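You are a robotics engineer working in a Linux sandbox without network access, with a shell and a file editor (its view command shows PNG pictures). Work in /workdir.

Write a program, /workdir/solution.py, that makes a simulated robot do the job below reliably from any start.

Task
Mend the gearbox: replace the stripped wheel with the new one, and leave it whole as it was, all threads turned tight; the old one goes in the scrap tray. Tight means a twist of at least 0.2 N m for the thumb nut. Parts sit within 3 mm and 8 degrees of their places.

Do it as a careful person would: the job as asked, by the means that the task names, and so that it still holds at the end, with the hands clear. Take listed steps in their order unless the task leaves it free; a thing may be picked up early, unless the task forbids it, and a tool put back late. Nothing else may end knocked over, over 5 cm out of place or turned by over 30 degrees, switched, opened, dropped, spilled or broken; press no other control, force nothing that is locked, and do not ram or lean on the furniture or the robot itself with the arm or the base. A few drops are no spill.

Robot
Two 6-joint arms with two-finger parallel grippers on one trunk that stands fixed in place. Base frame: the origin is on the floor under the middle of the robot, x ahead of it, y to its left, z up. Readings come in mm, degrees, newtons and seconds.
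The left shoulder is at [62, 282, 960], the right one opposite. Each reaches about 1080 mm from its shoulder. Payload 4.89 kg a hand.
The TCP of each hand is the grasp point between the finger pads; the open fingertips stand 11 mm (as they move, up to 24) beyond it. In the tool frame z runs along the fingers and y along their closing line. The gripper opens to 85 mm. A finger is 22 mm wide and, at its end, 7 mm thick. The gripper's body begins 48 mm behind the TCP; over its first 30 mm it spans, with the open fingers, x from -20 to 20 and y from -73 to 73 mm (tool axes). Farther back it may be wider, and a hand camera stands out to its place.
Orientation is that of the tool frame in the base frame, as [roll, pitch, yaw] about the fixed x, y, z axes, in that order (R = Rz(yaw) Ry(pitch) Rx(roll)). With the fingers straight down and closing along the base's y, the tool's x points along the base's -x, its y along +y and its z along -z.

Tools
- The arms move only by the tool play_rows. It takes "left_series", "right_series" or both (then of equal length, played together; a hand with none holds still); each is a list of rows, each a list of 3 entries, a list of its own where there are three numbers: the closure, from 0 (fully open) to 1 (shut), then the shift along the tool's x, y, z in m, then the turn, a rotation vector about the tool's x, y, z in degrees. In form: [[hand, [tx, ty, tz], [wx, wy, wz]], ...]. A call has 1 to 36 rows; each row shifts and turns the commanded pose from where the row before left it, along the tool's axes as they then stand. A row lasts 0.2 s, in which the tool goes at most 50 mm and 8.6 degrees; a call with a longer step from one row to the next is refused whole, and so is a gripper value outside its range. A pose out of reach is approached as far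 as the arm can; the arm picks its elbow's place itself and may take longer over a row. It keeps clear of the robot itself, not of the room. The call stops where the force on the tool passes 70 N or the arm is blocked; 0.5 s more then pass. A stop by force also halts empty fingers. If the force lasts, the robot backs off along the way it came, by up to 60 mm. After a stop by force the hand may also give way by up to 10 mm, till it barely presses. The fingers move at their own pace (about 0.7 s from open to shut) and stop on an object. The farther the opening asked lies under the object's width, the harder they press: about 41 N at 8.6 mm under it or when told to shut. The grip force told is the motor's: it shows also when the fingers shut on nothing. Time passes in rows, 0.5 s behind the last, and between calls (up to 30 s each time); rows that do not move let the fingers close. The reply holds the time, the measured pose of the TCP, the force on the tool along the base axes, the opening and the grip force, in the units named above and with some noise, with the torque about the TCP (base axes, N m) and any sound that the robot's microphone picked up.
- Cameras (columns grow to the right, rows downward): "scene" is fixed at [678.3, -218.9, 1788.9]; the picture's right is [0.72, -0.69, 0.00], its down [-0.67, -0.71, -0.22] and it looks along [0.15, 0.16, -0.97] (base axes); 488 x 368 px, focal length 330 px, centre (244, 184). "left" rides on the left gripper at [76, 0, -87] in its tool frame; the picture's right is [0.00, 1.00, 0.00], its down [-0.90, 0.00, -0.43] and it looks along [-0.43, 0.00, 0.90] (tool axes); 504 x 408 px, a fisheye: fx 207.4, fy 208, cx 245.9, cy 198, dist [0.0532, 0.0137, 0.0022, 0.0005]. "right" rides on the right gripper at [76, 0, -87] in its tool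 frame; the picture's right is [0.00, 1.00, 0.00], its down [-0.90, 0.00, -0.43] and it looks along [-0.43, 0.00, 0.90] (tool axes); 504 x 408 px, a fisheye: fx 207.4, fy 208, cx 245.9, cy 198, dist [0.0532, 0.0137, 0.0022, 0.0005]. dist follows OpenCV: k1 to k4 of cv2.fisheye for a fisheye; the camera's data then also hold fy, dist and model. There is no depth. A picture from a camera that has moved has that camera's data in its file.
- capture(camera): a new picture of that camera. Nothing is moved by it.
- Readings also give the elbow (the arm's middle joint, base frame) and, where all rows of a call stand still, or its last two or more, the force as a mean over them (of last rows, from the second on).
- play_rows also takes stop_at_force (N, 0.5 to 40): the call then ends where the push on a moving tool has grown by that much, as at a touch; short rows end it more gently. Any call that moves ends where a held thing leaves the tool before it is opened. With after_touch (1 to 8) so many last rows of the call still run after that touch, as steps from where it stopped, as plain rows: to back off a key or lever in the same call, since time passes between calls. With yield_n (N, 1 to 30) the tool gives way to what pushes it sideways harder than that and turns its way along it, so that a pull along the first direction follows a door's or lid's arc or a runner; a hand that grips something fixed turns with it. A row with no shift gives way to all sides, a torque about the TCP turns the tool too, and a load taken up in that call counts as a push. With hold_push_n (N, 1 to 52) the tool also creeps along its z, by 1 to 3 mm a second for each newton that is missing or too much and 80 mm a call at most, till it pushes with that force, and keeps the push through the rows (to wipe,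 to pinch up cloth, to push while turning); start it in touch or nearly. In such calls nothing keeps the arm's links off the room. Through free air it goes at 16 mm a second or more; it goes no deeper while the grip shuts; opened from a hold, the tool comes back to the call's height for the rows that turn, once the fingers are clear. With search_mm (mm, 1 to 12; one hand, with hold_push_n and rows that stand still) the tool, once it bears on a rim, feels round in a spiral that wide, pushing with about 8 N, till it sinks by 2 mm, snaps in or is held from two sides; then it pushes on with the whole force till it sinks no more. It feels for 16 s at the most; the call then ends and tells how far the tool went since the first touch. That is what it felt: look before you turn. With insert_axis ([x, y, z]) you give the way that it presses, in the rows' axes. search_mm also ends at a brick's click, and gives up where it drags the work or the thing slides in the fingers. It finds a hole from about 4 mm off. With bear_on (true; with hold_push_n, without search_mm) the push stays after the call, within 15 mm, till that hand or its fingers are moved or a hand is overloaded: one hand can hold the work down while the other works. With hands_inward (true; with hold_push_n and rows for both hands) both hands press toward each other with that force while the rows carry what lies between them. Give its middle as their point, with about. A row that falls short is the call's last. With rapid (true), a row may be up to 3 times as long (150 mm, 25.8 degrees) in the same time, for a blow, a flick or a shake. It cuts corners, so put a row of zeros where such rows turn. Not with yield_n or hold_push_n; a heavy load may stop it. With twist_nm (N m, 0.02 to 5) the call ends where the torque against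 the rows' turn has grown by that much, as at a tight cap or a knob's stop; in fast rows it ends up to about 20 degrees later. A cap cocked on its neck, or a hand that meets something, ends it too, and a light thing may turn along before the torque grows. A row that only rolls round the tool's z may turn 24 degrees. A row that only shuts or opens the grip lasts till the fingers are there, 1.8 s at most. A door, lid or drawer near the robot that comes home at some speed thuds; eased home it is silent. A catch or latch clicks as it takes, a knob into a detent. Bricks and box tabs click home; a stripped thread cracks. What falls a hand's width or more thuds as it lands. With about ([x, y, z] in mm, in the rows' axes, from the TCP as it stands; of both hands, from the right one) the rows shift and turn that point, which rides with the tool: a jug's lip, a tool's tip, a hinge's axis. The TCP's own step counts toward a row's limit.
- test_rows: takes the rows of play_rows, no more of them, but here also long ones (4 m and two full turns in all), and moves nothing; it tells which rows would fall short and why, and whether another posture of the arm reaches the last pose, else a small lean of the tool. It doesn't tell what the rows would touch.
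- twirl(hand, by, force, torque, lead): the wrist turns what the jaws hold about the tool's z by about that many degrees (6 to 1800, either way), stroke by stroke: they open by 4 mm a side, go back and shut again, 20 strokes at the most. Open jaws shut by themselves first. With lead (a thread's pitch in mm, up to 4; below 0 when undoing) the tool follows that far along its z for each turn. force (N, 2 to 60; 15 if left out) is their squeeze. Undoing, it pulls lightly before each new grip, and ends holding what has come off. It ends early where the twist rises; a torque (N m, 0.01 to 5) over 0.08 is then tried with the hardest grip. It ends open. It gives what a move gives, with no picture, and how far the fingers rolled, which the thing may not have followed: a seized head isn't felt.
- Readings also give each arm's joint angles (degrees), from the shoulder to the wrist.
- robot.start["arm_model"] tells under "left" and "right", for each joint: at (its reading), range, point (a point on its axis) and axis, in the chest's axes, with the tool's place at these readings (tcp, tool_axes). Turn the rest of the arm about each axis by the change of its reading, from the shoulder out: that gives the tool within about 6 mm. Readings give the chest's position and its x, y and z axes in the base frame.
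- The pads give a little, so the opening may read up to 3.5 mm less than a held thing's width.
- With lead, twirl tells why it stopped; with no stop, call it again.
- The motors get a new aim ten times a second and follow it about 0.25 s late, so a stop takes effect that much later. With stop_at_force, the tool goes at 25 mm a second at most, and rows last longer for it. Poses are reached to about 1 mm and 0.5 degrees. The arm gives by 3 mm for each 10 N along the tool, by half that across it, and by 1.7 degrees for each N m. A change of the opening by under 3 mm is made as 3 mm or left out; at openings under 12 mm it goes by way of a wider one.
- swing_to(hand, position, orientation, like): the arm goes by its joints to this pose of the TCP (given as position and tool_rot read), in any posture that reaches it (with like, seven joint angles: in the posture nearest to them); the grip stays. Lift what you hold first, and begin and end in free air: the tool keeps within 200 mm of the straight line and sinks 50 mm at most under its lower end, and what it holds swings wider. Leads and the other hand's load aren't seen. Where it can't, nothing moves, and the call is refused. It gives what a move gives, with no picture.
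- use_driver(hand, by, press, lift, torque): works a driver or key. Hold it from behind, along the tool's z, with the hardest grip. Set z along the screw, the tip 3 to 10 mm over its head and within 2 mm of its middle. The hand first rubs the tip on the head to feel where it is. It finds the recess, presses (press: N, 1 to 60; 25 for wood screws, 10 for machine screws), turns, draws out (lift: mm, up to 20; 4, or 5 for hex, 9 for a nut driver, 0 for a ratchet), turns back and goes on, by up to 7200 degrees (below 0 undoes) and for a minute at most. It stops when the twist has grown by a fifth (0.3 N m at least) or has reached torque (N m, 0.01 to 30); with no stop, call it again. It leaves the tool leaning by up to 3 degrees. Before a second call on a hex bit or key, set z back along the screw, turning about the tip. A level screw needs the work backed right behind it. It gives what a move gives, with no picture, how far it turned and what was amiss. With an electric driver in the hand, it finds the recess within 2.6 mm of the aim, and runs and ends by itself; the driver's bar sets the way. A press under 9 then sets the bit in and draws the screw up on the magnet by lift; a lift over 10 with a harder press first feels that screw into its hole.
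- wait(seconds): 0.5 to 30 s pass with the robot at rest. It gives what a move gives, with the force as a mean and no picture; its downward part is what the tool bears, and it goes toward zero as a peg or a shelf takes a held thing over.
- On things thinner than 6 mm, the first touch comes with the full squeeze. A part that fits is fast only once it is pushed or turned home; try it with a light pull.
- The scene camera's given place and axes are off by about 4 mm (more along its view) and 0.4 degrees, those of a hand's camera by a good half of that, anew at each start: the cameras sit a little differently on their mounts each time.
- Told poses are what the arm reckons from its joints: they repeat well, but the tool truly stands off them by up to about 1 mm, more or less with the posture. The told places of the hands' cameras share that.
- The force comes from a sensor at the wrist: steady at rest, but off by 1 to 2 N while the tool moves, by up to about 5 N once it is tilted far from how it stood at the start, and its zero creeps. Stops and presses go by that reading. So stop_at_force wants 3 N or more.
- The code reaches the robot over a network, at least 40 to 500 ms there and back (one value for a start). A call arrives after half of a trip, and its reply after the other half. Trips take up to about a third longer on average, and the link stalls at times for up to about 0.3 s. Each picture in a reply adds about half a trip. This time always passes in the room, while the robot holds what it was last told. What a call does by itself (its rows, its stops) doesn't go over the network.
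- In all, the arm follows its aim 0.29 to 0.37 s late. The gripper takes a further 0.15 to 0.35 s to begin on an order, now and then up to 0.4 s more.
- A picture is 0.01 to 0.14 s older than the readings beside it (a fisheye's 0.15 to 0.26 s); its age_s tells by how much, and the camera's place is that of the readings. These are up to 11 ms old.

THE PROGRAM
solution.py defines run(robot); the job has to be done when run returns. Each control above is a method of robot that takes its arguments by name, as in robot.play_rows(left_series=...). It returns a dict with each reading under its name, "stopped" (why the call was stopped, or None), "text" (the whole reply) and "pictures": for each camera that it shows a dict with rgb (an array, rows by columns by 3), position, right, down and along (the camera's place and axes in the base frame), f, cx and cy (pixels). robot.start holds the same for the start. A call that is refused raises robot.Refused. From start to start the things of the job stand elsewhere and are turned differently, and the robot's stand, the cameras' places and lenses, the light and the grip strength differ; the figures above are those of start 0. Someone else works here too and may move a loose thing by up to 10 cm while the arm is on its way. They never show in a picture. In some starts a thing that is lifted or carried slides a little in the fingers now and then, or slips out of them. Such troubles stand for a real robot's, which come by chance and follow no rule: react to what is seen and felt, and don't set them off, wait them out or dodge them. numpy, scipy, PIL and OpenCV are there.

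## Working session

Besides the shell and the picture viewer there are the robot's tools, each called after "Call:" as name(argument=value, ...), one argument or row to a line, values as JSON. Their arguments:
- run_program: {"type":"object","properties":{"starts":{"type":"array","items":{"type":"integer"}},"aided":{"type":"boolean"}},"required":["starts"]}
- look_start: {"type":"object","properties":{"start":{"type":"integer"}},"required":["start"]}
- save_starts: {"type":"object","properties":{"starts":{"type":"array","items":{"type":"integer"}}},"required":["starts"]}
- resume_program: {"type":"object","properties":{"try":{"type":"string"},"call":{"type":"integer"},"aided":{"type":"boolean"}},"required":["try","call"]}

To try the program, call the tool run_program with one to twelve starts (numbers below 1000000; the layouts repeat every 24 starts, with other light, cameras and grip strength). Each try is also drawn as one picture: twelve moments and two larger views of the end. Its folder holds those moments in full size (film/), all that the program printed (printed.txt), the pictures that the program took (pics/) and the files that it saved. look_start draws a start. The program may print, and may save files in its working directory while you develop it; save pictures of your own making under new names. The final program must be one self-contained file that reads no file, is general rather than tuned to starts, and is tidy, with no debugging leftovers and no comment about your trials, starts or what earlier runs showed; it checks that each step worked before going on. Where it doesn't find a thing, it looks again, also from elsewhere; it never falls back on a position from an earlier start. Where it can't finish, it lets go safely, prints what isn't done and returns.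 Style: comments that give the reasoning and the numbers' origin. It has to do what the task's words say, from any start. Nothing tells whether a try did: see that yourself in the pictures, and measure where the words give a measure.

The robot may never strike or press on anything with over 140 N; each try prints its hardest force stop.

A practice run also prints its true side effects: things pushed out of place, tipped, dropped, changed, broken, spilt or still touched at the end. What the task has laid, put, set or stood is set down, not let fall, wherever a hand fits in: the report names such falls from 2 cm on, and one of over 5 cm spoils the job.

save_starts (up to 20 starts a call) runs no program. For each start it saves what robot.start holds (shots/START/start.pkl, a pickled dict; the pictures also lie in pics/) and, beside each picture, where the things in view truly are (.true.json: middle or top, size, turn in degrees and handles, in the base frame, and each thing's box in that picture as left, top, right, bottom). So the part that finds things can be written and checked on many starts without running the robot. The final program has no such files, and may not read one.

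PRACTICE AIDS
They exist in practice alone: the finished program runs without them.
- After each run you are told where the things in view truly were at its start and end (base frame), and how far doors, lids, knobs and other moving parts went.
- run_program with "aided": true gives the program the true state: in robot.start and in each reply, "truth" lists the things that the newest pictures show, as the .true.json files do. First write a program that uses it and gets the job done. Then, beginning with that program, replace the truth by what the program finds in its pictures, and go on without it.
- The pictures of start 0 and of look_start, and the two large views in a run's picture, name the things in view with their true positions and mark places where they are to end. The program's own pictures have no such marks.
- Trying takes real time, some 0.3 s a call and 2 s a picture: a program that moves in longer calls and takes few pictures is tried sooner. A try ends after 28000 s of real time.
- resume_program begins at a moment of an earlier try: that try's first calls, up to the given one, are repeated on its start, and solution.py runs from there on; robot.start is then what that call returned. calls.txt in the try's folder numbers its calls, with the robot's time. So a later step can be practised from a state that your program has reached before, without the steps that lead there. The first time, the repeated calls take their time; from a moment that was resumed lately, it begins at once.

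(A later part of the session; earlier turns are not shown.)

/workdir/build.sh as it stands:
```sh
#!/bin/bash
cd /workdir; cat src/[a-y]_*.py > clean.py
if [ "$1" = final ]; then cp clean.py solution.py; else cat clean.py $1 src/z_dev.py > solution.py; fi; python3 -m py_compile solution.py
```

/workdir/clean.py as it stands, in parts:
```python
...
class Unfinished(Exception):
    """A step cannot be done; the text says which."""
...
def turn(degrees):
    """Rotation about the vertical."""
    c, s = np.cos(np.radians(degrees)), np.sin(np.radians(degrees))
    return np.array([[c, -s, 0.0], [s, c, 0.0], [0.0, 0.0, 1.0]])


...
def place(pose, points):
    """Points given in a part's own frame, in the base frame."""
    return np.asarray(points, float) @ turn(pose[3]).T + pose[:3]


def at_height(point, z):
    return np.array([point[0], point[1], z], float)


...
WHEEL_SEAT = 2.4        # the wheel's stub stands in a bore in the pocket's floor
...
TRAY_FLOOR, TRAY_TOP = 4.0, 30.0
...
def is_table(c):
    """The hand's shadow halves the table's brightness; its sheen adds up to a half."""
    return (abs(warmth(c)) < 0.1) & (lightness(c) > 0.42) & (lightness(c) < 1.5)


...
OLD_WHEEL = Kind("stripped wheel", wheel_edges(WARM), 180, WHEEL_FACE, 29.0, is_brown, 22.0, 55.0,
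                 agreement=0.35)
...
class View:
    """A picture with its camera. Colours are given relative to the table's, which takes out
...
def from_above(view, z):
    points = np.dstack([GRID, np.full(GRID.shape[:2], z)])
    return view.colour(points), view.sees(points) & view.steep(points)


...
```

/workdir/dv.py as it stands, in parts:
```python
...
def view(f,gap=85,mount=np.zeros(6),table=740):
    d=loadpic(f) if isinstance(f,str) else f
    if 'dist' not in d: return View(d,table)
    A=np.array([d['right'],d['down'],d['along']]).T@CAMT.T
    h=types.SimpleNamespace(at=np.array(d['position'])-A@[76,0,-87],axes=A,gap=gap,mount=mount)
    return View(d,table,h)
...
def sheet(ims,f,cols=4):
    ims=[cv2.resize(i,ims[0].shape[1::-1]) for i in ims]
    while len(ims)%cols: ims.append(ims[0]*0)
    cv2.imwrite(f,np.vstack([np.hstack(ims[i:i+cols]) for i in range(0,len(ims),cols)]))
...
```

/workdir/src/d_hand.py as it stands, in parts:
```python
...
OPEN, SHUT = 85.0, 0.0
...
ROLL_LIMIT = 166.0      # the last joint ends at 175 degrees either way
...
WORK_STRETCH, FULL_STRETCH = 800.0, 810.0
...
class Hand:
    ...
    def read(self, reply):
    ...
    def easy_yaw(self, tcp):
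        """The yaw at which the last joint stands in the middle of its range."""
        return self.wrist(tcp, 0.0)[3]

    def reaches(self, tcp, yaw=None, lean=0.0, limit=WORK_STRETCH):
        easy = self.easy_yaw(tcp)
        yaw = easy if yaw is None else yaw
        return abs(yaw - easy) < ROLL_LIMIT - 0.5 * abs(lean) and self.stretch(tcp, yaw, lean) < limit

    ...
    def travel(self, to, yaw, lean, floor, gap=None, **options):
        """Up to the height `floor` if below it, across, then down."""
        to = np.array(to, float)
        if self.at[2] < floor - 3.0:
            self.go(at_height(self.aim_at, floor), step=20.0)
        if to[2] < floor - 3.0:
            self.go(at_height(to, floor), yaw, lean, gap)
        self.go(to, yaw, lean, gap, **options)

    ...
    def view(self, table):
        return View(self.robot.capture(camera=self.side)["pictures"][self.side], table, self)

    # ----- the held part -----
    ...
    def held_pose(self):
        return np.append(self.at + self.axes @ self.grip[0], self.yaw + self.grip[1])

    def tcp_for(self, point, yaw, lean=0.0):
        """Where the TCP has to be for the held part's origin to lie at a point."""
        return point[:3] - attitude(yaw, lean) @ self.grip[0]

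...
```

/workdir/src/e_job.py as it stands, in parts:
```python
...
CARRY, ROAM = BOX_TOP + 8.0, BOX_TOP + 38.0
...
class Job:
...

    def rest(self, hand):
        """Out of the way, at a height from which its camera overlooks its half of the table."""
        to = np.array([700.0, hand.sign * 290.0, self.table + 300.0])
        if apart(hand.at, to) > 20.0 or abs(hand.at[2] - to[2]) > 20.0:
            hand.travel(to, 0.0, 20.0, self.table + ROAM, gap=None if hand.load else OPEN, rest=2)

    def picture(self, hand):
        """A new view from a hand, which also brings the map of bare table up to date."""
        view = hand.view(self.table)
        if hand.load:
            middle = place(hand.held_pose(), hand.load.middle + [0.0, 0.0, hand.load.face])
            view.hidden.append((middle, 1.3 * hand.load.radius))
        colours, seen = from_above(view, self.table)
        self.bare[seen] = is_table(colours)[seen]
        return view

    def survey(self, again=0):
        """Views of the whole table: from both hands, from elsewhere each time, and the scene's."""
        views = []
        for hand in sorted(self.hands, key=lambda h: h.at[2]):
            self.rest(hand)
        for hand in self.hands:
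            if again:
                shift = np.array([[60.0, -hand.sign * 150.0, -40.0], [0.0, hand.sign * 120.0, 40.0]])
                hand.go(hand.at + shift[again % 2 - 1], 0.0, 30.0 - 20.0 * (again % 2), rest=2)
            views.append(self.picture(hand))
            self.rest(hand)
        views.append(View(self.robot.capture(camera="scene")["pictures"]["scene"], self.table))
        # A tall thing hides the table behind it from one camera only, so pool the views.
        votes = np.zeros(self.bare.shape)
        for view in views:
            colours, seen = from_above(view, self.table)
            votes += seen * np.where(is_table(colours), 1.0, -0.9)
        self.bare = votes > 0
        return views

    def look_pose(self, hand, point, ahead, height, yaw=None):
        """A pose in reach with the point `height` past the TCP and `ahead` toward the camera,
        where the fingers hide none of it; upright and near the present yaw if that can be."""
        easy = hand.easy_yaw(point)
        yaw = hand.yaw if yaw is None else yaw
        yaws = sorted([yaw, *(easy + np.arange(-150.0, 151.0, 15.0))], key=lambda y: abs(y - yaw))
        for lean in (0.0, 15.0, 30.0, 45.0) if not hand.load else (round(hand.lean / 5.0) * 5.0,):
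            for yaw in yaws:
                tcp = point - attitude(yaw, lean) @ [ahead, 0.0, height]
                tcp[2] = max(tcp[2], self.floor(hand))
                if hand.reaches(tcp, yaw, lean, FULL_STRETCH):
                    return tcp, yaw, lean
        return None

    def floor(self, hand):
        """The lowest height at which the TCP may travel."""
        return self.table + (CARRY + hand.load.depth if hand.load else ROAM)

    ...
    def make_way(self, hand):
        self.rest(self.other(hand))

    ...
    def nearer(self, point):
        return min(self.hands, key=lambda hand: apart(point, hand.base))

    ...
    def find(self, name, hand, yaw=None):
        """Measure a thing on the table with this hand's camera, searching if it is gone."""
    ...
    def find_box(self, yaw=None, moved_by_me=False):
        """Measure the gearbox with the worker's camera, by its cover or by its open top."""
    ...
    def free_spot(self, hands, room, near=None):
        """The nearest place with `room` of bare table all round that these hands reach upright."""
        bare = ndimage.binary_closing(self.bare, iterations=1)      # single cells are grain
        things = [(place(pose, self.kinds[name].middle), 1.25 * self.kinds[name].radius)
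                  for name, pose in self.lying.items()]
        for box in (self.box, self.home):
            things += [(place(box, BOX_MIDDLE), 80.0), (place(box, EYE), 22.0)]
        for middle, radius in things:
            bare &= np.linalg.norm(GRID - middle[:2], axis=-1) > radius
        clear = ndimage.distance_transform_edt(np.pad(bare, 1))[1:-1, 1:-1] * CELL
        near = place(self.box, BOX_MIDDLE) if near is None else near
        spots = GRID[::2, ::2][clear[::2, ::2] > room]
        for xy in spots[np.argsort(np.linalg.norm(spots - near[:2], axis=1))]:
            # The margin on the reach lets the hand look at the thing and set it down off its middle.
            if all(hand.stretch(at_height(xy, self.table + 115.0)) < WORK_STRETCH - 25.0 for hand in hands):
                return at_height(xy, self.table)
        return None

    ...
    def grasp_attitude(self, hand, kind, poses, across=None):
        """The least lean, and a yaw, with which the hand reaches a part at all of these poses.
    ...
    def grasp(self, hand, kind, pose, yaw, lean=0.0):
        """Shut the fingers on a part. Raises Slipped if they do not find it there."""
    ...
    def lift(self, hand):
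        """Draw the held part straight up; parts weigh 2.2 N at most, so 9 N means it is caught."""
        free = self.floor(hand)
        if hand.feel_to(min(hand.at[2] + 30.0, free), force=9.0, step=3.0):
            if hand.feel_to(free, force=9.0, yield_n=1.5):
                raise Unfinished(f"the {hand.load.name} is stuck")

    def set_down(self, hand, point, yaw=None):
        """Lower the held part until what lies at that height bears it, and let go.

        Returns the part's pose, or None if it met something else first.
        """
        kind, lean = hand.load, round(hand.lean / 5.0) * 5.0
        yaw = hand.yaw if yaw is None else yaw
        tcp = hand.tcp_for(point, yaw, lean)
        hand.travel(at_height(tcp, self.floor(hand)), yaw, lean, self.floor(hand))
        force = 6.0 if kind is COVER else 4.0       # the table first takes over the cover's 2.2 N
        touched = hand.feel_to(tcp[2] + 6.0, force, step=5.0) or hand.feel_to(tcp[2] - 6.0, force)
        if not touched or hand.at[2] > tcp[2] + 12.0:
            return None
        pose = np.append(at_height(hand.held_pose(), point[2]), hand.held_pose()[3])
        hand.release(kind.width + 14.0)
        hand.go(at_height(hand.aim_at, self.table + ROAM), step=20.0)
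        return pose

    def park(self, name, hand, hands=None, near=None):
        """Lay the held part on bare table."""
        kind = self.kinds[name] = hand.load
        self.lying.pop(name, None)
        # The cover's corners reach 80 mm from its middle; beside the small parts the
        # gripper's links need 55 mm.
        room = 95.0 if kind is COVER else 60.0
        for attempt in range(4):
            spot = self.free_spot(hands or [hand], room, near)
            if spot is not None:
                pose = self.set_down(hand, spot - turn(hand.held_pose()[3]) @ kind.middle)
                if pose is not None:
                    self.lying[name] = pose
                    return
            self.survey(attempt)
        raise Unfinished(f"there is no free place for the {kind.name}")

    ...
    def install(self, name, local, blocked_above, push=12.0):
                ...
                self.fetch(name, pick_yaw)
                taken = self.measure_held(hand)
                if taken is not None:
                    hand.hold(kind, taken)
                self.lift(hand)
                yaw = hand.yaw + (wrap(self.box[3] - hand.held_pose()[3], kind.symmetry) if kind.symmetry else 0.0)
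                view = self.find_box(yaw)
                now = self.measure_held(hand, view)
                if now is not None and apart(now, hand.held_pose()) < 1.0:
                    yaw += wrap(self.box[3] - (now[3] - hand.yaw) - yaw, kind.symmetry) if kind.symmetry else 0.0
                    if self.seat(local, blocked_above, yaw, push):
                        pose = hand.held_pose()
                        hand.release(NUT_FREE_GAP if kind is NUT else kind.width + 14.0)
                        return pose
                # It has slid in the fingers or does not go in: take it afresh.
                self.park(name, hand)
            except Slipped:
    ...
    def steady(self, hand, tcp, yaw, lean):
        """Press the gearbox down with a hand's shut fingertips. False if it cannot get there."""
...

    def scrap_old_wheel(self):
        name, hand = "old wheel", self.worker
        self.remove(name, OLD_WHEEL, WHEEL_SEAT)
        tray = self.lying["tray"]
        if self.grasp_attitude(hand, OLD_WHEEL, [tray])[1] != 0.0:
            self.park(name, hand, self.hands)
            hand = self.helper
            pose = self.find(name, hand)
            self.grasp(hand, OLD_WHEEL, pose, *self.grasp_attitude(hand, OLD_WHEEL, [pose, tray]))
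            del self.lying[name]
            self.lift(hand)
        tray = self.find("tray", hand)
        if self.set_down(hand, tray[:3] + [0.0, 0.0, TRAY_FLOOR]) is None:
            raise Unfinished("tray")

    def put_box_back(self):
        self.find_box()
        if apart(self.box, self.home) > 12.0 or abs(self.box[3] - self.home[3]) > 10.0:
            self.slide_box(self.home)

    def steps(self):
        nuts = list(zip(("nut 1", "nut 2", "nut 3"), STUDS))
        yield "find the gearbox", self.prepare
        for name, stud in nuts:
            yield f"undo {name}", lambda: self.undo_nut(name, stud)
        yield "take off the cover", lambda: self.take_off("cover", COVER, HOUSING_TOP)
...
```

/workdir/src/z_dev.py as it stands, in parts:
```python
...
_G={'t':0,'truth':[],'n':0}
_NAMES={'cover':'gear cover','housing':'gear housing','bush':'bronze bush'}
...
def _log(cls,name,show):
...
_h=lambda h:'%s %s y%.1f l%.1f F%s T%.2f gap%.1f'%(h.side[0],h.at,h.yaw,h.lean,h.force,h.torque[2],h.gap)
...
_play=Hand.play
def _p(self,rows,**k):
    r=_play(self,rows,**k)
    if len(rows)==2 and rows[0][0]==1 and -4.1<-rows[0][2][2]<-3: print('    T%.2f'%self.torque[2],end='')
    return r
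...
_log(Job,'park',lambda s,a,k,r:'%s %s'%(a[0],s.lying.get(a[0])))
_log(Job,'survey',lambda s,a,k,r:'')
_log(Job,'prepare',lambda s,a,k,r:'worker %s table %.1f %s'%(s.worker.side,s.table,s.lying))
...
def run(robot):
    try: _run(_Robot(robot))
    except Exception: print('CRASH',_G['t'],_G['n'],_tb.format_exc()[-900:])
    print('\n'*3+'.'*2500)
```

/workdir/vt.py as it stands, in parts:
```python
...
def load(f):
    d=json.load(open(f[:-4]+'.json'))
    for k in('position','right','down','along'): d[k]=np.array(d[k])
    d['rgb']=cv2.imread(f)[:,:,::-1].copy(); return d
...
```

```bash
cd /workdir; for r in runs/014_start*; do echo $r; grep -v '^\.\.\.' $r/printed.txt | grep 'STEP\|raised\|Error\|Unfinished\|Slipped\|took' | tail -4 | cut -c1-200; done
```

```text
runs/014_start0
STEP take off the bush
STEP put the stripped wheel in the tray
    raise Unfinished(f"the {self.side} hand did not get to {np.round(to)} ({stopped})")
<run_path>.Unfinished: the left hand did not get to [ 743. -198.  902.] (out of reach)
runs/014_start1
STEP undo nut 1
  park144 raised Unfinished('the right hand did not get to [ 925. -510.  827.] (out of reach)')
    raise Unfinished(f"the {self.side} hand did not get to {np.round(to)} ({stopped})")
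<run_path>.Unfinished: the right hand did not get to [ 925. -510.  827.] (out of reach)
runs/014_start2
STEP put the stripped wheel in the tray
  park540 raised Unfinished('there is no free place for the stripped wheel')
    raise Unfinished(f"there is no free place for the {kind.name}")
<run_path>.Unfinished: there is no free place for the stripped wheel
runs/014_start3
STEP put the stripped wheel in the tray
  park458 raised Unfinished('the left hand did not get to [ 685. -185.  854.] (out of reach)')
    raise Unfinished(f"the {self.side} hand did not get to {np.round(to)} ({stopped})")
<run_path>.Unfinished: the left hand did not get to [ 685. -185.  854.] (out of reach)
runs/014_start4
STEP take off the bush
  park512 raised Unfinished('the left hand did not get to [ 675. -174.  829.] (out of reach)')
    raise Unfinished(f"the {self.side} hand did not get to {np.round(to)} ({stopped})")
<run_path>.Unfinished: the left hand did not get to [ 675. -174.  829.] (out of reach)
runs/014_start5
    T0.12    T0.21    T0.31    T0.24    T0.30    T0.41    T0.34nut 2 took a twist of 0.32 N m
STEP tighten nut 3
    T0.12    T0.17    T0.32    T0.42    T0.34    T0.23    T0.15nut 3 took a twist of 0.32 N m
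STEP leave the gearbox where it stood
```

```bash
cd /workdir && for s in 0 1 2 3 4; do echo == $s; grep '^   !' runs/014_start$s/printed.txt | cut -c1-230 | tail -3; done; grep -v '^\.\.\.' runs/014_start5/printed.txt | grep -v 'fit.*cover.*q[01].9\|fit.*cover.*q1.00\|feel_to.*False\|align' | cut -c1-170 | sed -n 1,150p
```

```text
== 0
   !492 #239 play_rows left hand out of reach, approached as far as the arm can: row 14 (row 14: the arm would meet the other arm; short by 10.0 mm and 0.0 degrees)
   !492 #240 play_rows left hand out of reach, approached as far as the arm can: row 1 (row 1: the arm would meet the other arm; short by 22.0 mm and 0.0 degrees)
== 1
   !143 #76 play_rows right hand out of reach, approached as far as the arm can: row 7 (row 7: joint 6 at its end (1 is at the shoulder); short by 22.0 mm and 1.0 degrees)
   !144 #77 play_rows right hand out of reach, approached as far as the arm can: row 2 (row 2: joint 6 at its end (1 is at the shoulder); short by 26.0 mm and 1.0 degrees)
== 2
== 3
   !457 #219 play_rows left hand out of reach, approached as far as the arm can: row 8 (row 8: the arm would meet the other arm; short by 11.0 mm and 0.0 degrees)
   !458 #220 play_rows left hand out of reach, approached as far as the arm can: row 1 (row 1: the arm would meet the other arm; short by 11.0 mm and 0.0 degrees)
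== 4
   !511 #217 play_rows left hand out of reach, approached as far as the arm can: row 4 (row 4: the arm would meet the other arm; short by 12.0 mm and 0.0 degrees)
   !512 #218 play_rows left hand out of reach, approached as far as the arm can: row 1 (row 1: the arm would meet the other arm; short by 20.0 mm and 0.0 degrees)
STEP find the gearbox
  survey 5 #5 
  feel_to 19 #10 to 750.0  True r [749.9 -84.7 763.5] y-43.7 l0.1 F[-0.5  0.   1.7] T0.00 gap24.4
  grasp 35 #22 cover r [856.5 -53.2 802. ] y7.2 l0.1 F[-0.94  2.46  1.7 ] T-0.02 gap44.0 grip [-0.08 -0.   31.04]
  slide_box 44 #27 [811.74 -53.78 738.96 -82.81] -> [813.93 -52.23 738.96 -82.7 ]
   mount [-1.76 -3.73 -1.58 -0.07  0.09  0.04] [810.07 -54.17 770.96 -82.71] 0.09958634825849122
  prepare 64 #41 worker right table 739.0 {'new wheel': array([867.5 , 162.5 , 738.96,   0.  ]), 'tray': array([ 872.5 , -265.  ,  738.96,    0.  ])}
STEP undo nut 1
   fit66 #43 thumb nut [769.36 -15.43 775.96   0.  ] q1.00 err [0.36 0.57] dz -1.0 yaw 0.0 tilt 0
   fit88 #59 thumb nut [769.25 -15.17 775.96   0.  ] q1.00 err [-0.75  0.83] dz -1.0 yaw 0.0 tilt 0
  stroke 106 #67 325 False 0.7 e[ 0.54 -0.02  0.61] r [769.6 -15.  804.2] y182.8 l-0.1 F[-0.5  0.7 -1.3] T0.05 gap24.8
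  stroke 117 #70 325 False 0.3 e[0.34 0.18 1.7 ] r [769.4 -14.8 806.2] y182.7 l0.2 F[0.3 0.7 0.7] T0.00 gap24.8
  stroke 128 #73 325 False 0.2 e[-0.16  0.08  0.9 ] r [768.9 -14.9 806.3] y182.7 l-0.0 F[-0.4 -0.1 -1.5] T0.01 gap24.8
  stroke 139 #76 325 False 1.2 e[-0.36 -0.22  2.1 ] r [768.7 -15.2 808.4] y182.6 l-0.1 F[-0.3 -0.8  0.4] T-0.02 gap24.8
  stroke 150 #79 325 False 0.7 e[-0.16 -0.22  1.19] r [768.9 -15.2 808.4] y182.6 l-0.0 F[-0.6 -1.3 -2.5] T0.02 gap24.8
  stroke 161 #82 325 False 0.5 e[0.84 0.08 0.99] r [769.9 -14.9 809.1] y182.8 l0.1 F[-0.4 -0.4 -0.2] T-0.03 gap24.8
  stroke 171 #85 325 False 0.6 e[0.04 0.38 1.59] r [769.1 -14.6 810.6] y182.7 l-0.2 F[-0.5 -0.5 -0.1] T0.00 gap24.4
  feel_to 184 #92 to 760.5  True r [684.6 -35.3 767.5] y182.5 l-0.0 F[-0.5 -0.6  2.5] T0.00 gap24.4
  park 188 #94 nut 1 [684.51 -35.5  738.96  -0.  ]
STEP undo nut 2
   fit190 #96 thumb nut [ 780.4  -101.19  775.96    0.  ] q1.00 err [0.4  1.81] dz -1.0 yaw 0.0 tilt 0
   fit210 #109 thumb nut [ 779.97 -101.28  775.96    0.  ] q1.00 err [-0.03  0.72] dz -1.0 yaw 0.0 tilt 0
  stroke 228 #118 325 False 1.0 e[0.38 0.3  1.11] r [ 780.1 -101.   804.7] y176.7 l-0.2 F[ 2.3 -0.9  0.5] T-0.03 gap24.8
  stroke 238 #121 325 False 0.4 e[-0.42  0.1   1.5 ] r [ 779.3 -101.2  806. ] y176.6 l-0.0 F[-0.3 -0.5  0.5] T-0.02 gap24.4
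  stroke 248 #124 325 False 1.1 e[-0.32  0.1   1.4 ] r [ 779.4 -101.2  806.8] y176.3 l0.0 F[-0.1 -0.4  0.9] T-0.02 gap24.8
  stroke 258 #127 325 False 1.1 e[0.08 0.2  1.8 ] r [ 779.8 -101.1  808.1] y176.7 l0.1 F[-0.5 -0.2  0.1] T-0.03 gap24.4
  stroke 268 #130 325 False 0.6 e[0.08 0.   1.69] r [ 779.8 -101.3  808.9] y176.4 l-0.0 F[ 0.4 -1.   1.4] T-0.02 gap24.8
  stroke 279 #133 325 False 1.0 e[-0.02 -0.4   1.59] r [ 779.7 -101.7  809.7] y176.5 l0.0 F[ 0.5 -0.5  1.3] T-0.04 gap24.8
  stroke 289 #136 325 False 0.4 e[-0.12  0.    1.69] r [ 779.6 -101.3  810.7] y176.3 l0.2 F[ 0.2 -0.7  1.5] T-0.01 gap24.8
  feel_to 301 #142 to 760.5  True r [770.3  85.2 767.8] y176.1 l-0.1 F[-0.2 -0.2  1.9] T-0.01 gap24.8
  park 305 #144 nut 2 [770.33  84.91 738.96  -0.  ]
STEP undo nut 3
   fit308 #146 thumb nut [872.71 -45.87 775.96   0.  ] q1.00 err [-0.29  1.13] dz -1.0 yaw 0.0 tilt 0
   fit329 #160 thumb nut [872.2  -45.81 775.96   0.  ] q1.00 err [-0.8   0.19] dz -1.0 yaw 0.0 tilt 0
  stroke 345 #168 325 False 0.8 e[0.13 0.09 1.21] r [872.4 -45.6 804.8] y178.5 l0.1 F[-0.3  0.3  0.2] T-0.02 gap24.8
  stroke 355 #171 325 False 0.9 e[0.23 0.19 1.3 ] r [872.5 -45.5 805.8] y178.5 l0.2 F[-0.4 -0.8  1.5] T-0.02 gap24.4
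  stroke 365 #174 325 False 1.2 e[-0.67 -0.11  0.8 ] r [871.6 -45.8 806.2] y178.8 l0.3 F[-3.2  0.3  0.4] T-0.01 gap24.8
  stroke 375 #177 325 False 1.1 e[ 0.03 -0.21  1.6 ] r [872.3 -45.9 807.9] y178.4 l0.1 F[-0.1 -1.1  1.4] T-0.02 gap24.8
  stroke 386 #180 325 False 0.7 e[ 0.23 -0.01  2.09] r [872.5 -45.7 809.3] y178.7 l0.1 F[-0.8 -0.9  1.6] T-0.02 gap24.8
  stroke 396 #183 325 False 0.5 e[ 0.03 -0.11  1.29] r [872.3 -45.8 809.4] y178.3 l-0.0 F[-1.2 -0.2 -2.7] T0.02 gap24.8
  stroke 407 #186 325 False 1.1 e[-0.17  0.09  0.69] r [872.1 -45.6 809.7] y178.7 l-0.3 F[ 0.  -0.4  1.2] T0.00 gap24.8
  feel_to 421 #193 to 760.5  True r [ 695.1 -109.4  766. ] y178.6 l0.2 F[-0.8 -0.5  1.8] T0.00 gap24.8
  park 425 #195 nut 3 [ 694.91 -109.49  738.96   -0.  ]
STEP take off the cover
  grasp 437 #204 cover r [809.6 -53.3 801.6] y97.0 l0.0 F[-0.44 -0.97  1.68] T0.00 gap44.0 grip [-0.21  0.   30.64]
  feel_to 449 #208 to 763.6  True r [ 706.8 -461.3  769.5] y97.0 l0.0 F[-0.9 -0.7 -0.2] T0.01 gap44.0
  park 452 #210 cover [ 706.77 -461.09  738.96  -83.  ]
STEP take off the bush
   fit456 #212 housing [809.65 -53.3  738.96 -83.03] q1.00 err [-0.95  0.34] dz -1.0 yaw -0.0 tilt 0
  grasp 467 #219 bush r [809.8 -53.2 797.9] y16.8 l-0.0 F[-0.57 -0.62  0.95] T-0.01 gap29.2 grip [ 0.17  0.   32.94]
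  feel_to 478 #224 to 765.9  True r [ 745.3 -174.8  771.3] y16.8 l-0.0 F[-0.2 -0.9  1.4] T0.00 gap29.2
  park 482 #226 bush [ 745.12 -174.79  738.96  -83.03]
STEP put the stripped wheel in the tray
   fit484 #228 housing [809.47 -53.12 738.96 -82.9 ] q0.99 err [-1.13  0.55] dz -1.0 yaw 0.1 tilt 0
  grasp 494 #234 stripped wheel r [809.3 -53.1 796.9] y16.8 l-0.0 F[-0.48 -0.29  1.48] T0.00 gap21.5 grip [-0.16  0.   55.54]
   fit501 #238 scrap tray [ 869.24 -265.19  738.96   77.32] q1.00 err [-0.76  1.81] dz -1.0 yaw 0.3 tilt 0
  feel_to 509 #241 to 792.5  True r [ 870.  -265.3  798.4] y46.4 l-0.1 F[-0.1 -0.3  1.4] T0.00 gap21.5
STEP put in the new wheel
   fit518 #246 new wheel [856.7  166.1  738.96  27.5 ] q0.00 err [-93.3 -40.9] dz -1.0 yaw 28.5 tilt 0
   fit518 #246 new wheel [948.4  207.99 738.96  82.18] q0.93 err [-1.6   0.99] dz -1.0 yaw 83.2 tilt 0
   fit524 #249 new wheel [949.01 208.86 738.96  82.13] q1.00 err [-0.99  1.86] dz -1.0 yaw 83.1 tilt 0
  grasp 535 #255 new wheel l [946.3 209.7 795.7] y-5.0 l10.3 F[-0.09  0.07  0.14] T-0.03 gap21.8 grip [ 7.42 -0.   56.32]
  feel_to 547 #260 to 789.7  True l [722.2 145.4 795.9] y-5.0 l9.7 F[-0.2  0.3  0.9] T-0.04 gap21.8
  park 550 #262 new wheel [724.37 145.21 738.96  82.11]
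   fit558 #265 new wheel [724.82 145.24 738.96  -0.7 ] q1.00 err [-1.18  0.24] dz -1.0 yaw 0.3 tilt 0
  grasp 572 #275 new wheel r [725.3 145.7 794.1] y72.9 l0.1 F[-0.3  -0.23  1.13] T-0.01 gap21.8 grip [ 0.68 -0.   55.14]
   fit572 #276 new wheel [724.97 145.55 738.96  -0.73] q0.90 err [-1.03  0.55] dz -1.0 yaw 0.3 tilt 0
   fit582 #281 housing [809.62 -53.12 738.96 -82.96] q1.00 err [-0.98  0.54] dz -1.0 yaw 0.0 tilt 0
   fit582 #281 new wheel [ 894.78  -91.07  799.55 -101.78] q0.84 err [-1.22  0.93] dz -0.4 yaw 0.2 tilt 0
  feel_to 590 #284 to 788.1  True r [704.8  44.3 794.3] y-28.3 l0.2 F[ 0.2 -0.1  2.7] T-0.01 gap21.8
  park 593 #286 new wheel [ 704.85   44.7   738.96 -101.93]
   fit595 #288 new wheel [ 704.56   45.36  738.96 -101.92] q1.00 err [-0.44  0.36] dz -1.0 yaw 0.1 tilt 0
  grasp 608 #297 new wheel r [705.1  45.8 793.9] y16.9 l0.0 F[ 0.21 -0.45  1.02] T0.00 gap21.5 grip [ 0.65  0.   54.94]
   fit608 #298 new wheel [ 704.36   45.75  738.96 -101.6 ] q0.96 err [-0.64  0.75] dz -1.0 yaw 0.4 tilt 0
   fit617 #303 housing [809.28 -53.12 738.96 -82.97] q1.00 err [-1.32  0.53] dz -1.0 yaw 0.0 tilt 0
   fit617 #303 new wheel [841.86  29.91 798.56 -41.89] q0.93 err [-1.14  0.91] dz -0.4 yaw 0.1 tilt 1
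  feel_to 626 #307 to 791.3 {'force': 6.0} True r [810.2 -52.8 796.6] y35.6 l-0.0 F[-0.2 -0.3  1.7] T0.01 gap21.5
  seat 626 #307 True
STEP put on the bush
   fit631 #311 bush [ 745.04 -174.72  738.96  -83.03] q1.00 err [-0.96  0.28] dz -1.0 yaw 0.0 tilt 0
  grasp 641 #317 bush r [ 745.4 -174.5  771.6] y9.1 l-0.0 F[-0.44 -1.03  1.17] T0.02 gap29.6 grip [ 0.39 -0.   32.64]
   fit641 #318 bush [ 744.62 -174.57  738.96  -83.03] q1.00 err [-1.38  0.43] dz -1.0 yaw 0.0 tilt 0
   fit649 #322 housing [809.6  -53.22 738.96 -82.98] q1.00 err [-1.    0.42] dz -1.0 yaw 0.0 tilt 0
   fit649 #322 bush [891.22 -49.21 798.66 -90.43] q0.75 err [-1.78  0.79] dz -1.3 yaw 0.0 tilt 0
  feel_to 657 #326 to 792.6 {'force': 6.0} True r [810.5 -53.2 798.2] y8.8 l0.1 F[-0.5 -0.4  2.5] T0.03 gap29.6
  seat 657 #326 True
STEP put on the cover
  grasp 677 #339 cover r [ 706.8 -460.5  769.3] y-83.1 l-0.0 F[-0.38 -0.1   1.58] T-0.01 gap44.0 grip [-0.48  0.   30.34]
   fit685 #344 housing [809.62 -53.48 738.96 -82.91] q1.00 err [-0.98  0.19] dz -1.0 yaw 0.1 tilt 0
  feel_to 693 #348 to 796.3 {'force': 6.0} True r [809.3 -52.8 801.3] y-82.7 l-0.0 F[-1.7 -1.5  5.5] T0.01 gap44.0
  seat 693 #348 True
STEP run down nut 1
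   fit699 #352 thumb nut [684.77 -34.63 738.96  -0.  ] q1.00 err [-0.23  1.37] dz -1.0 yaw 0.0 tilt 0
  grasp 709 #359 thumb nut r [684.8 -34.7 766.2] y21.2 l0.1 F[-0.36 -0.49  1.47] T0.01 gap24.8 grip [ 0.05 -0.   27.24]
   fit709 #360 thumb nut [683.71 -34.99 738.96  -0.  ] q1.00 err [-1.29  0.01] dz -1.0 yaw 0.0 tilt 0
   fit717 #364 thumb nut [889.33 -50.18 799.26 -19.6 ] q0.97 err [-0.67  0.82] dz -0.7 yaw 0.0 tilt 1
  feel_to 724 #368 to 804.5 {'force': 6.0} True r [768.8 -14.4 809. ] y21.2 l-0.2 F[-0.1  0.1  2.3] T0.02 gap24.8
  seat 724 #368 True
  stroke 736 #372 325 False 0.9 e[ 0.09 -0.74 -1.56] r [767.6 -15.3 808.2] y-142.4 l0.1 F[-0.8 -3.1  5. ] T0.03 gap24.4
  stroke 748 #375 325 False 0.9 e[-0.01 -0.34 -1.05] r [767.5 -14.9 807.8] y-142.2 l0.2 F[-0.5 -0.2  5.7] T0.02 gap24.8
  stroke 760 #378 325 False 1.0 e[ 0.49 -0.04 -1.55] r [768.  -14.6 806.4] y-142.3 l0.1 F[-0.1 -0.2  5.9] T0.04 gap24.8
  stroke 770 #381 325 False 0.2 e[-0.01 -0.24 -1.75] r [767.5 -14.8 805.3] y-142.4 l0.1 F[ 0.4 -0.4  3.9] T0.03 gap24.8
  stroke 782 #384 325 False 1.0 e[-0.01 -0.34 -1.74] r [767.5 -14.9 804.4] y-142.3 l-0.1 F[-0.7  0.1  3.9] T0.03 gap24.8
  stroke 793 #387 325 False 0.7 e[-0.01 -0.34 -1.34] r [767.5 -14.9 803.9] y-142.4 l0.0 F[ 0.3 -0.5  4. ] T0.01 gap24.8
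  stroke 806 #390 209 True 0.7 e[ 0.39 -0.34 -1.36] r [767.9 -14.9 803.1] y-26.4 l0.0 F[-0.5 -0.1  0.9] T-0.08 gap24.8
STEP run down nut 2
   fit812 #394 thumb nut [769.74  85.81 738.96  -0.  ] q0.95 err [-1.26  0.81] dz -1.0 yaw 0.0 tilt 0
  grasp 822 #401 thumb nut r [769.8  85.1 766.7] y26.7 l-0.2 F[-0.31 -0.07  0.77] T0.00 gap24.8 grip [-0.36  0.   27.74]
   fit822 #402 thumb nut [769.64  85.71 738.96  -0.  ] q1.00 err [-1.36  0.71] dz -1.0 yaw 0.0 tilt 0
   fit829 #406 thumb nut [868.46  -2.4  798.76  19.9 ] q1.00 err [-0.54  0.6 ] dz -1.2 yaw 0.0 tilt 0
  feel_to 836 #410 to 805.0 {'force': 6.0} True r [ 778.2 -102.9  809.6] y26.7 l0.2 F[-0.8 -0.4  2.3] T0.00 gap24.8
  seat 836 #410 True
  stroke 848 #414 325 False 2.3 e[ 0.7  -0.04 -1.16] r [ 778.9 -102.2  808.6] y-148.8 l0.1 F[-0.6 -0.3  4.8] T0.04 gap24.8
  stroke 859 #417 325 False 1.2 e[ 0.3   0.26 -1.45] r [ 778.5 -101.9  807.4] y-148.6 l0.1 F[0.1 0.3 4.7] T0.02 gap24.8
  stroke 872 #420 325 False 1.3 e[-0.1  -0.24 -2.45] r [ 778.1 -102.4  805.5] y-148.5 l0.0 F[-0.6  0.5  4.6] T0.01 gap24.8
  stroke 884 #423 325 False 1.3 e[-0.1   0.16 -1.75] r [ 778.1 -102.   805.3] y-148.8 l-0.0 F[-0.1 -0.5  4.4] T0.03 gap24.4
  stroke 895 #426 325 False 1.2 e[ 0.   -0.14 -1.54] r [ 778.2 -102.3  804.6] y-148.8 l0.1 F[-0.1 -0.8  6. ] T0.03 gap24.8
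  stroke 906 #429 325 False 1.5 e[-0.1  -0.24 -1.94] r [ 778.1 -102.4  803.3] y-148.5 l0.1 F[-1.6 -3.   5. ] T0.02 gap24.4
  stroke 920 #432 210 True 0.9 e[ 0.    0.26 -0.86] r [ 778.2 -101.9  803.6] y-33.4 l0.1 F[0.3 0.3 2.1] T-0.08 gap24.8
STEP run down nut 3
   fit924 #436 thumb nut [ 694.06 -108.98  738.96   -0.  ] q0.90 err [-0.94  1.02] dz -1.0 yaw 0.0 tilt 0
  grasp 936 #443 thumb nut r [ 694.1 -109.2  766.1] y15.4 l0.0 F[ 0.18 -0.39  2.32] T-0.01 gap24.8 grip [-0.02  0.   27.14]
   fit936 #444 thumb nut [ 693.83 -108.36  738.96   -0.  ] q0.97 err [-1.17  0.64] dz -1.0 yaw 0.0 tilt 0
   fit943 #448 thumb nut [886.56 -33.68 798.76  -0.  ] q0.97 err [-1.44  1.32] dz -1.2 yaw 0.0 tilt 0
  feel_to 950 #453 to 804.4 {'force': 6.0} True r [870.4 -45.9 808.9] y15.3 l0.0 F[ 0.1 -1.   1.5] T-0.01 gap24.8
  seat 950 #453 True
  stroke 961 #457 325 False 0.9 e[ 0.18 -0.89 -0.56] r [870.3 -45.9 809.2] y-146.7 l0.3 F[ 0.8 -0.4  5.7] T0.03 gap24.8
  stroke 972 #460 325 False 0.7 e[ 0.08 -0.39 -1.55] r [870.2 -45.4 807.3] y-146.4 l0.1 F[ 0.1 -0.3  3.7] T0.02 gap24.8
  stroke 985 #463 325 False 1.2 e[-0.62 -0.99 -2.15] r [869.5 -46.  805.8] y-146.5 l0.0 F[-1.  -3.2  4.9] T0.03 gap24.8
  stroke 996 #466 325 False 1.4 e[-0.22 -0.39 -1.35] r [869.9 -45.4 805.7] y-146.4 l-0.1 F[ 0.4 -0.3  5.5] T0.02 gap24.8
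  stroke 1006 #469 325 False 1.1 e[-0.02 -0.19 -1.74] r [870.1 -45.2 804.4] y-146.6 l-0.1 F[2.  0.7 4.9] T0.03 gap24.8
  stroke 1019 #472 325 False 1.2 e[ 0.28  0.21 -1.64] r [870.4 -44.8 803.6] y-146.3 l0.1 F[ 0.8 -0.4  4.6] T0.03 gap24.8
  stroke 1031 #475 206 True 1.0 e[ 0.28  0.01 -0.86] r [870.4 -45.  803.6] y-27.2 l0.1 F[ 0.4 -0.1  2.1] T-0.07 gap24.8
STEP tighten nut 1
   fit1036 #479 thumb nut [766.9  -14.6  775.96   0.  ] q0.97 err [-0.1  0.4] dz -1.0 yaw 0.0 tilt 0
   !1047 #485 test_rows every row is in reach
  feel_to 1056 #488 to 796.8 {'step': 4.0} True r [873.  -92.2 802.7] y73.3 l29.9 F[-0.6  0.3  3.6] T-0.04 gap0.0
  steady 1062 #491 True [873.12 -91.81 802.84] r [872.8 -92.4 802.5] y73.3 l30.4 F[-3.38 -0.48 21.11] T-0.02 gap0.0
    T0.12    T0.23    T0.24    T0.13    T0.32    T0.31    T0.23    T0.23    T0.37    T0.39    T0.22    T0.19    T0.36    T0.27nut 1 took a twist of 0.35 N m
STEP tighten nut 2
   fit1110 #522 thumb nut [ 778.58 -101.21  775.96    0.  ] q1.00 err [-0.42  1.79] dz -1.0 yaw 0.0 tilt 0
  feel_to 1127 #531 to 810.2 {'step': 4.0} True l [759.7  -7.8 816.8] y-52.4 l45.2 F[-0.5  0.   2.7] T0.01 gap0.0
  steady 1132 #534 True [760.2   -7.71 816.2 ] l [759.5  -7.9 816.5] y-52.5 l45.4 F[-2.4   2.07 20.66] T0.05 gap0.0
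    T0.12    T0.21    T0.31    T0.24    T0.30    T0.41    T0.34nut 2 took a twist of 0.32 N m
STEP tighten nut 3
   fit1160 #553 thumb nut [870.84 -46.2  775.96   0.  ] q1.00 err [-0.16  0.8 ] dz -1.0 yaw 0.0 tilt 0
  feel_to 1175 #561 to 811.8 {'step': 4.0} True l [764.7 -14.1 818.4] y-37.6 l29.9 F[-0.4  0.4  2. ] T-0.04 gap0.0
  steady 1181 #564 True [764.04 -14.09 817.84] l [764.6 -14.  818.1] y-37.1 l30.6 F[-3.09  1.13 19.28] T-0.08 gap0.0
    T0.12    T0.17    T0.32    T0.42    T0.34    T0.23    T0.15nut 3 took a twist of 0.32 N m
STEP leave the gearbox where it stood
```

```bash
cd /workdir && cat > t.py <<'E'
from dv import *
import glob,sys
ims=[]
for s in (1,2,3,5):
    row=[]
    votes=0
    for f in sorted(glob.glob(f'runs/014_start{s}/pics/*.png'))[3:6]:
        v=view(f); c,seen=from_above(v,740.)
        im=np.clip(c*100,0,255).astype(np.uint8)[:,:,::-1].copy(); im[~seen]//=4
        t=is_table(c); im[seen&~t]=im[seen&~t]//2+np.array([0,0,120],np.uint8)
        votes=votes+seen*np.where(t,1,-.9)
        row.append(im[::-1,::-1])
    row.append(np.dstack([(votes>0).astype(np.uint8)*255]*3)[::-1,::-1])
    ims+=row
ims=[cv2.resize(i,None,fx=.75,fy=.75,interpolation=cv2.INTER_AREA) for i in ims]
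sheet(ims,'v/a.png',4)
E
python3 t.py
```

```text
(no output)
```

View /workdir/v/a.png

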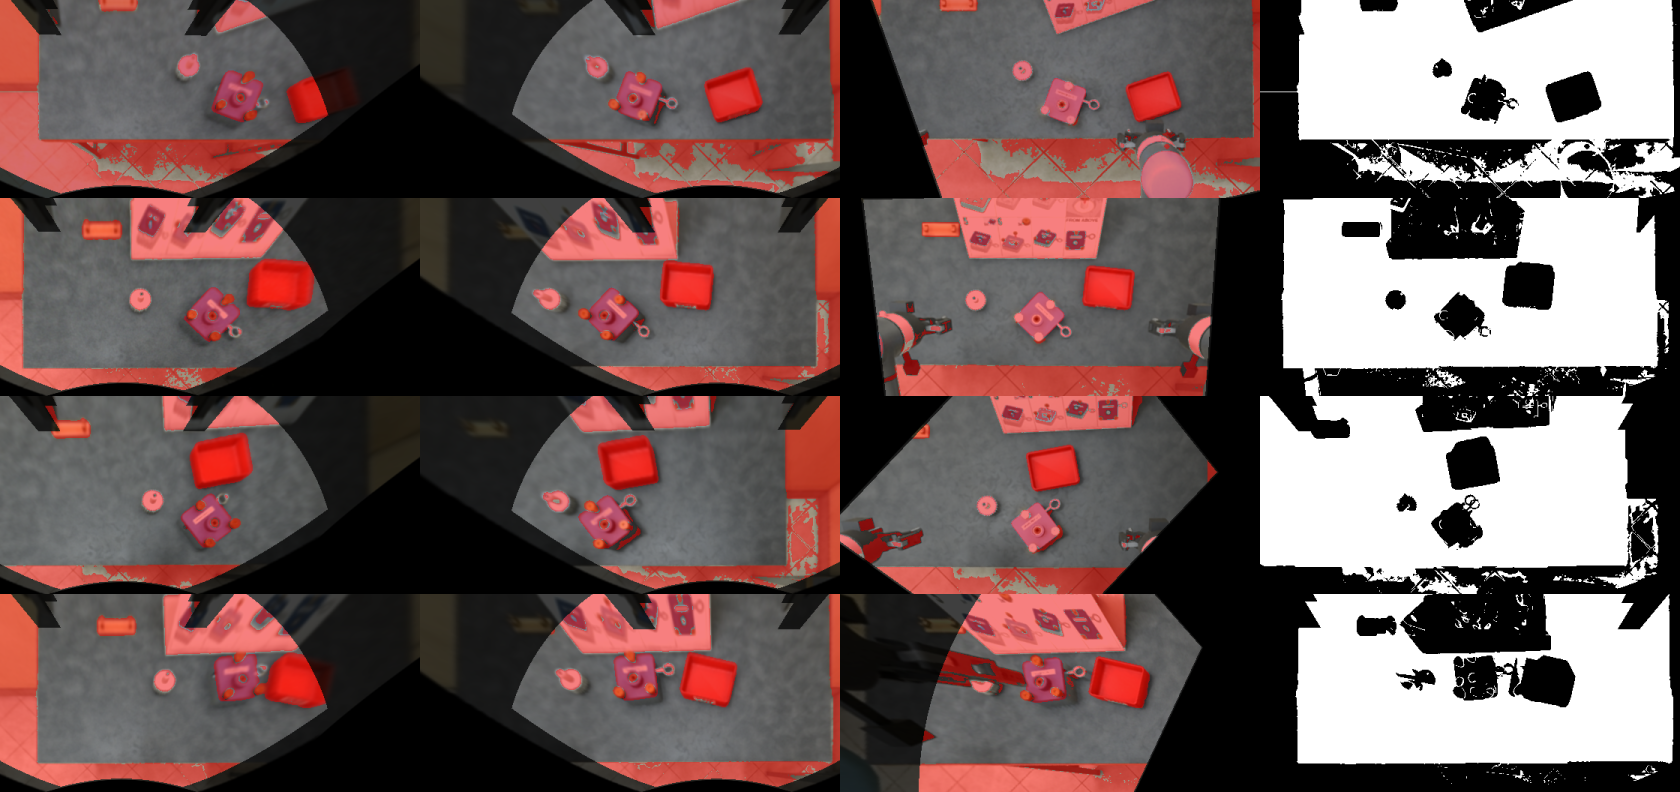

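```bash
cd /workdir && python3 - <<'E'
def sub(s,a,b,n=1):
    assert s.count(a)>=1,a
    return s.replace(a,b)
s=open('src/d_hand.py').read()
s=sub(s,'''        return View(self.robot.capture(camera=self.side)["pictures"][self.side], table, self)
''','''        reply = self.robot.capture(camera=self.side)
        self.read(reply)
        return View(reply["pictures"][self.side], table, self)
''')
s=sub(s,'''    def reaches(self''','''    def kept_yaw(self, tcp):
        """The present yaw, or the nearest to it that the last joint allows at that place."""
        easy = self.easy_yaw(tcp)
        spare = ROLL_LIMIT - 16.0 - abs(self.lean)
        return float(np.clip(self.yaw, easy - spare, easy + spare))

    def reaches(self''')
s=sub(s,'''        to = np.array(to, float)
        if self.at[2] < floor - 3.0:''','''        to = np.array(to, float)
        yaw = self.kept_yaw(to) if yaw is None else yaw
        if self.at[2] < floor - 3.0:''')
open('src/d_hand.py','w').write(s)

s=open('src/e_job.py').read()
a=s.index('    def rest(self, hand)'); b=s.index('    def look_pose')
s=s[:a]+'''    def rest(self, hand):
        """Back from the table, clear of all that the other hand reaches."""
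        to = np.array([440.0, hand.sign * 370.0, self.table + 320.0])
        if np.linalg.norm(hand.at - to) > 20.0:
            hand.travel(to, 0.0, 0.0, self.floor(hand) + 30.0, gap=None if hand.load else OPEN)

    def picture(self, hand):
        view = hand.view(self.table)
        if hand.load:
            middle = place(hand.held_pose(), hand.load.middle + [0.0, 0.0, hand.load.face])
            view.hidden.append((middle, 1.3 * hand.load.radius))
        return view

    def survey(self, again=0):
        """Views of the whole table: from both hands, from elsewhere each time, and the scene's.

        They also give the map of bare table.
        """
        x, y, z, lean = ((700.0, 290.0, 300.0, 20.0), (760.0, 170.0, 260.0, 10.0), (700.0, 400.0, 340.0, 30.0))[again % 3]
        views = []
        for hand in sorted(self.hands, key=lambda h: -h.at[0]):
            hand.travel([x, hand.sign * y, self.table + z], 0.0, lean, self.floor(hand) + 30.0,
                        gap=None if hand.load else OPEN, rest=2)
            views.append(self.picture(hand))
            self.rest(hand)
        views.append(View(self.robot.capture(camera="scene")["pictures"]["scene"], self.table))
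        # A tall thing hides the table behind it from one camera only, so pool the views.
        votes = np.zeros(self.bare.shape)
        for view in views:
            colours, seen = from_above(view, self.table)
            votes += seen * np.where(is_table(colours), 1.0, -0.9)
        # Shaded floor can look like table, but the table's edge parts the two.
        regions, _ = ndimage.label(ndimage.binary_opening(votes > 0, iterations=2))
        table = regions == np.argmax(np.bincount(regions.ravel(), weights=(regions > 0).ravel()))
        self.bare = ndimage.binary_closing(table, iterations=2)     # specks are grain
        return views

'''+s[b:]
s=sub(s,'''        bare = ndimage.binary_closing(self.bare, iterations=1)      # single cells are grain
''','''        bare = self.bare.copy()
''')
s=sub(s,'''        yaw = hand.yaw if yaw is None else yaw
        tcp = hand.tcp_for(point, yaw, lean)
''','''        yaw = hand.kept_yaw(point) if yaw is None else yaw
        tcp = hand.tcp_for(point, yaw, lean)
''')
s=sub(s,'''                pose = self.set_down(hand, spot - turn(hand.held_pose()[3]) @ kind.middle)
''','''                yaw = hand.kept_yaw(spot)
                pose = self.set_down(hand, spot - turn(yaw + hand.grip[1]) @ kind.middle, yaw)
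''')
s=sub(s,'''        tcp = hand.tcp_for(point, yaw, lean)
        hand.travel(''','''        tcp = hand.tcp_for(point, yaw, lean)
        self.make_way(hand)
        hand.travel(''')
a=s.index('    def scrap_old_wheel'); b=s.index('    def put_box_back')
s=s[:a]+'''    def scrap_old_wheel(self):
        """With the hand that has to lean least to reach both the wheel and the tray."""
        name = "old wheel"
        self.kinds[name] = OLD_WHEEL
        for _ in range(4):
            if name in self.lying:
                pose = self.find(name, self.nearer(self.lying[name]))
            else:
                self.find_box()
                pose = self.box + [0.0, 0.0, WHEEL_SEAT, 0.0]
            ways = [(*self.grasp_attitude(hand, OLD_WHEEL, [pose, self.lying["tray"]]), hand)
                    for hand in (self.worker, self.helper)]
            yaw, lean, hand = min((way for way in ways if way[0] is not None), key=lambda way: way[1])
            self.grasp(hand, OLD_WHEEL, pose, yaw, lean)
            self.lying.pop(name, None)
            self.lift(hand)
            point = self.find("tray", hand)[:3] + [0.0, 0.0, TRAY_FLOOR]
            yaw = hand.easy_yaw(point)
            if hand.reaches(hand.tcp_for(at_height(point, self.table + CARRY), yaw, lean), yaw, lean, FULL_STRETCH):
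                if self.set_down(hand, point, yaw) is not None:
                    return
            self.park(name, hand)
        raise Unfinished("tray")

'''+s[b:]
s=sub(s,'''                if now is not None and apart''','''                print("   HELD", None if now is None else now - hand.held_pose())
                if now is not None and apart''')
open('src/e_job.py','w').write(s)

s=open('src/z_dev.py').read()
s=sub(s,"    except Exception: print('CRASH',_G['t'],_G['n'],_tb.format_exc()[-900:])","""    except Exception:
        print('CRASH',_G['t'],_G['n'],_tb.format_exc()[-900:])
        for c in ('left','right','scene'): robot.capture(camera=c)""")
s=sub(s,"_log(Job,'survey'","_log(Job,'recover',lambda s,a,k,r:'%s'%a)\n_log(Job,'survey'")
s=sub(s,"""    r=_play(self,rows,**k)
""","""    try: r=_play(self,rows,**k)
    except Slipped as e:
        print('  SLIP %.0f #%d'%(_G['t'],_G['n']),e,_h(self))
        t=self.robot.capture(camera=self.side).get('truth',[])+self.robot.capture(camera='scene').get('truth',[])
        print('    ',[(x['centre'],x['tilt']) for x in t if x['name']==_NAMES.get(str(e),str(e))])
        raise
""")
open('src/z_dev.py','w').write(s)
E
cat > sm.sh <<'E'
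#!/bin/bash
# summary of a run: sm.sh NNN
cd /workdir; for r in $(ls -dv runs/$1_start*); do echo "== $r $(grep -c . $r/calls.txt) calls $(tail -1 $r/calls.txt | cut -d' ' -f2)s last: $(grep STEP $r/printed.txt | tail -1) | $(grep -o 'twist of [0-9.]*' $r/printed.txt | cut -d' ' -f3 | tr '\n' ' ')"; grep -v '^\.\.\.' $r/printed.txt | grep -A1 'SLIP' | grep -v '^--' | cut -c1-200;  grep -v '^\.\.\.' $r/printed.txt | grep '^   !\|raised\|Error\|^<run\|recover\|False$\|steady.*False\|Not done\|not done' | grep -v 'every row' | cut -c1-200 | head -${2:-8}; done
E
chmod +x sm.sh; ./build.sh
```

```text
(no output)
```

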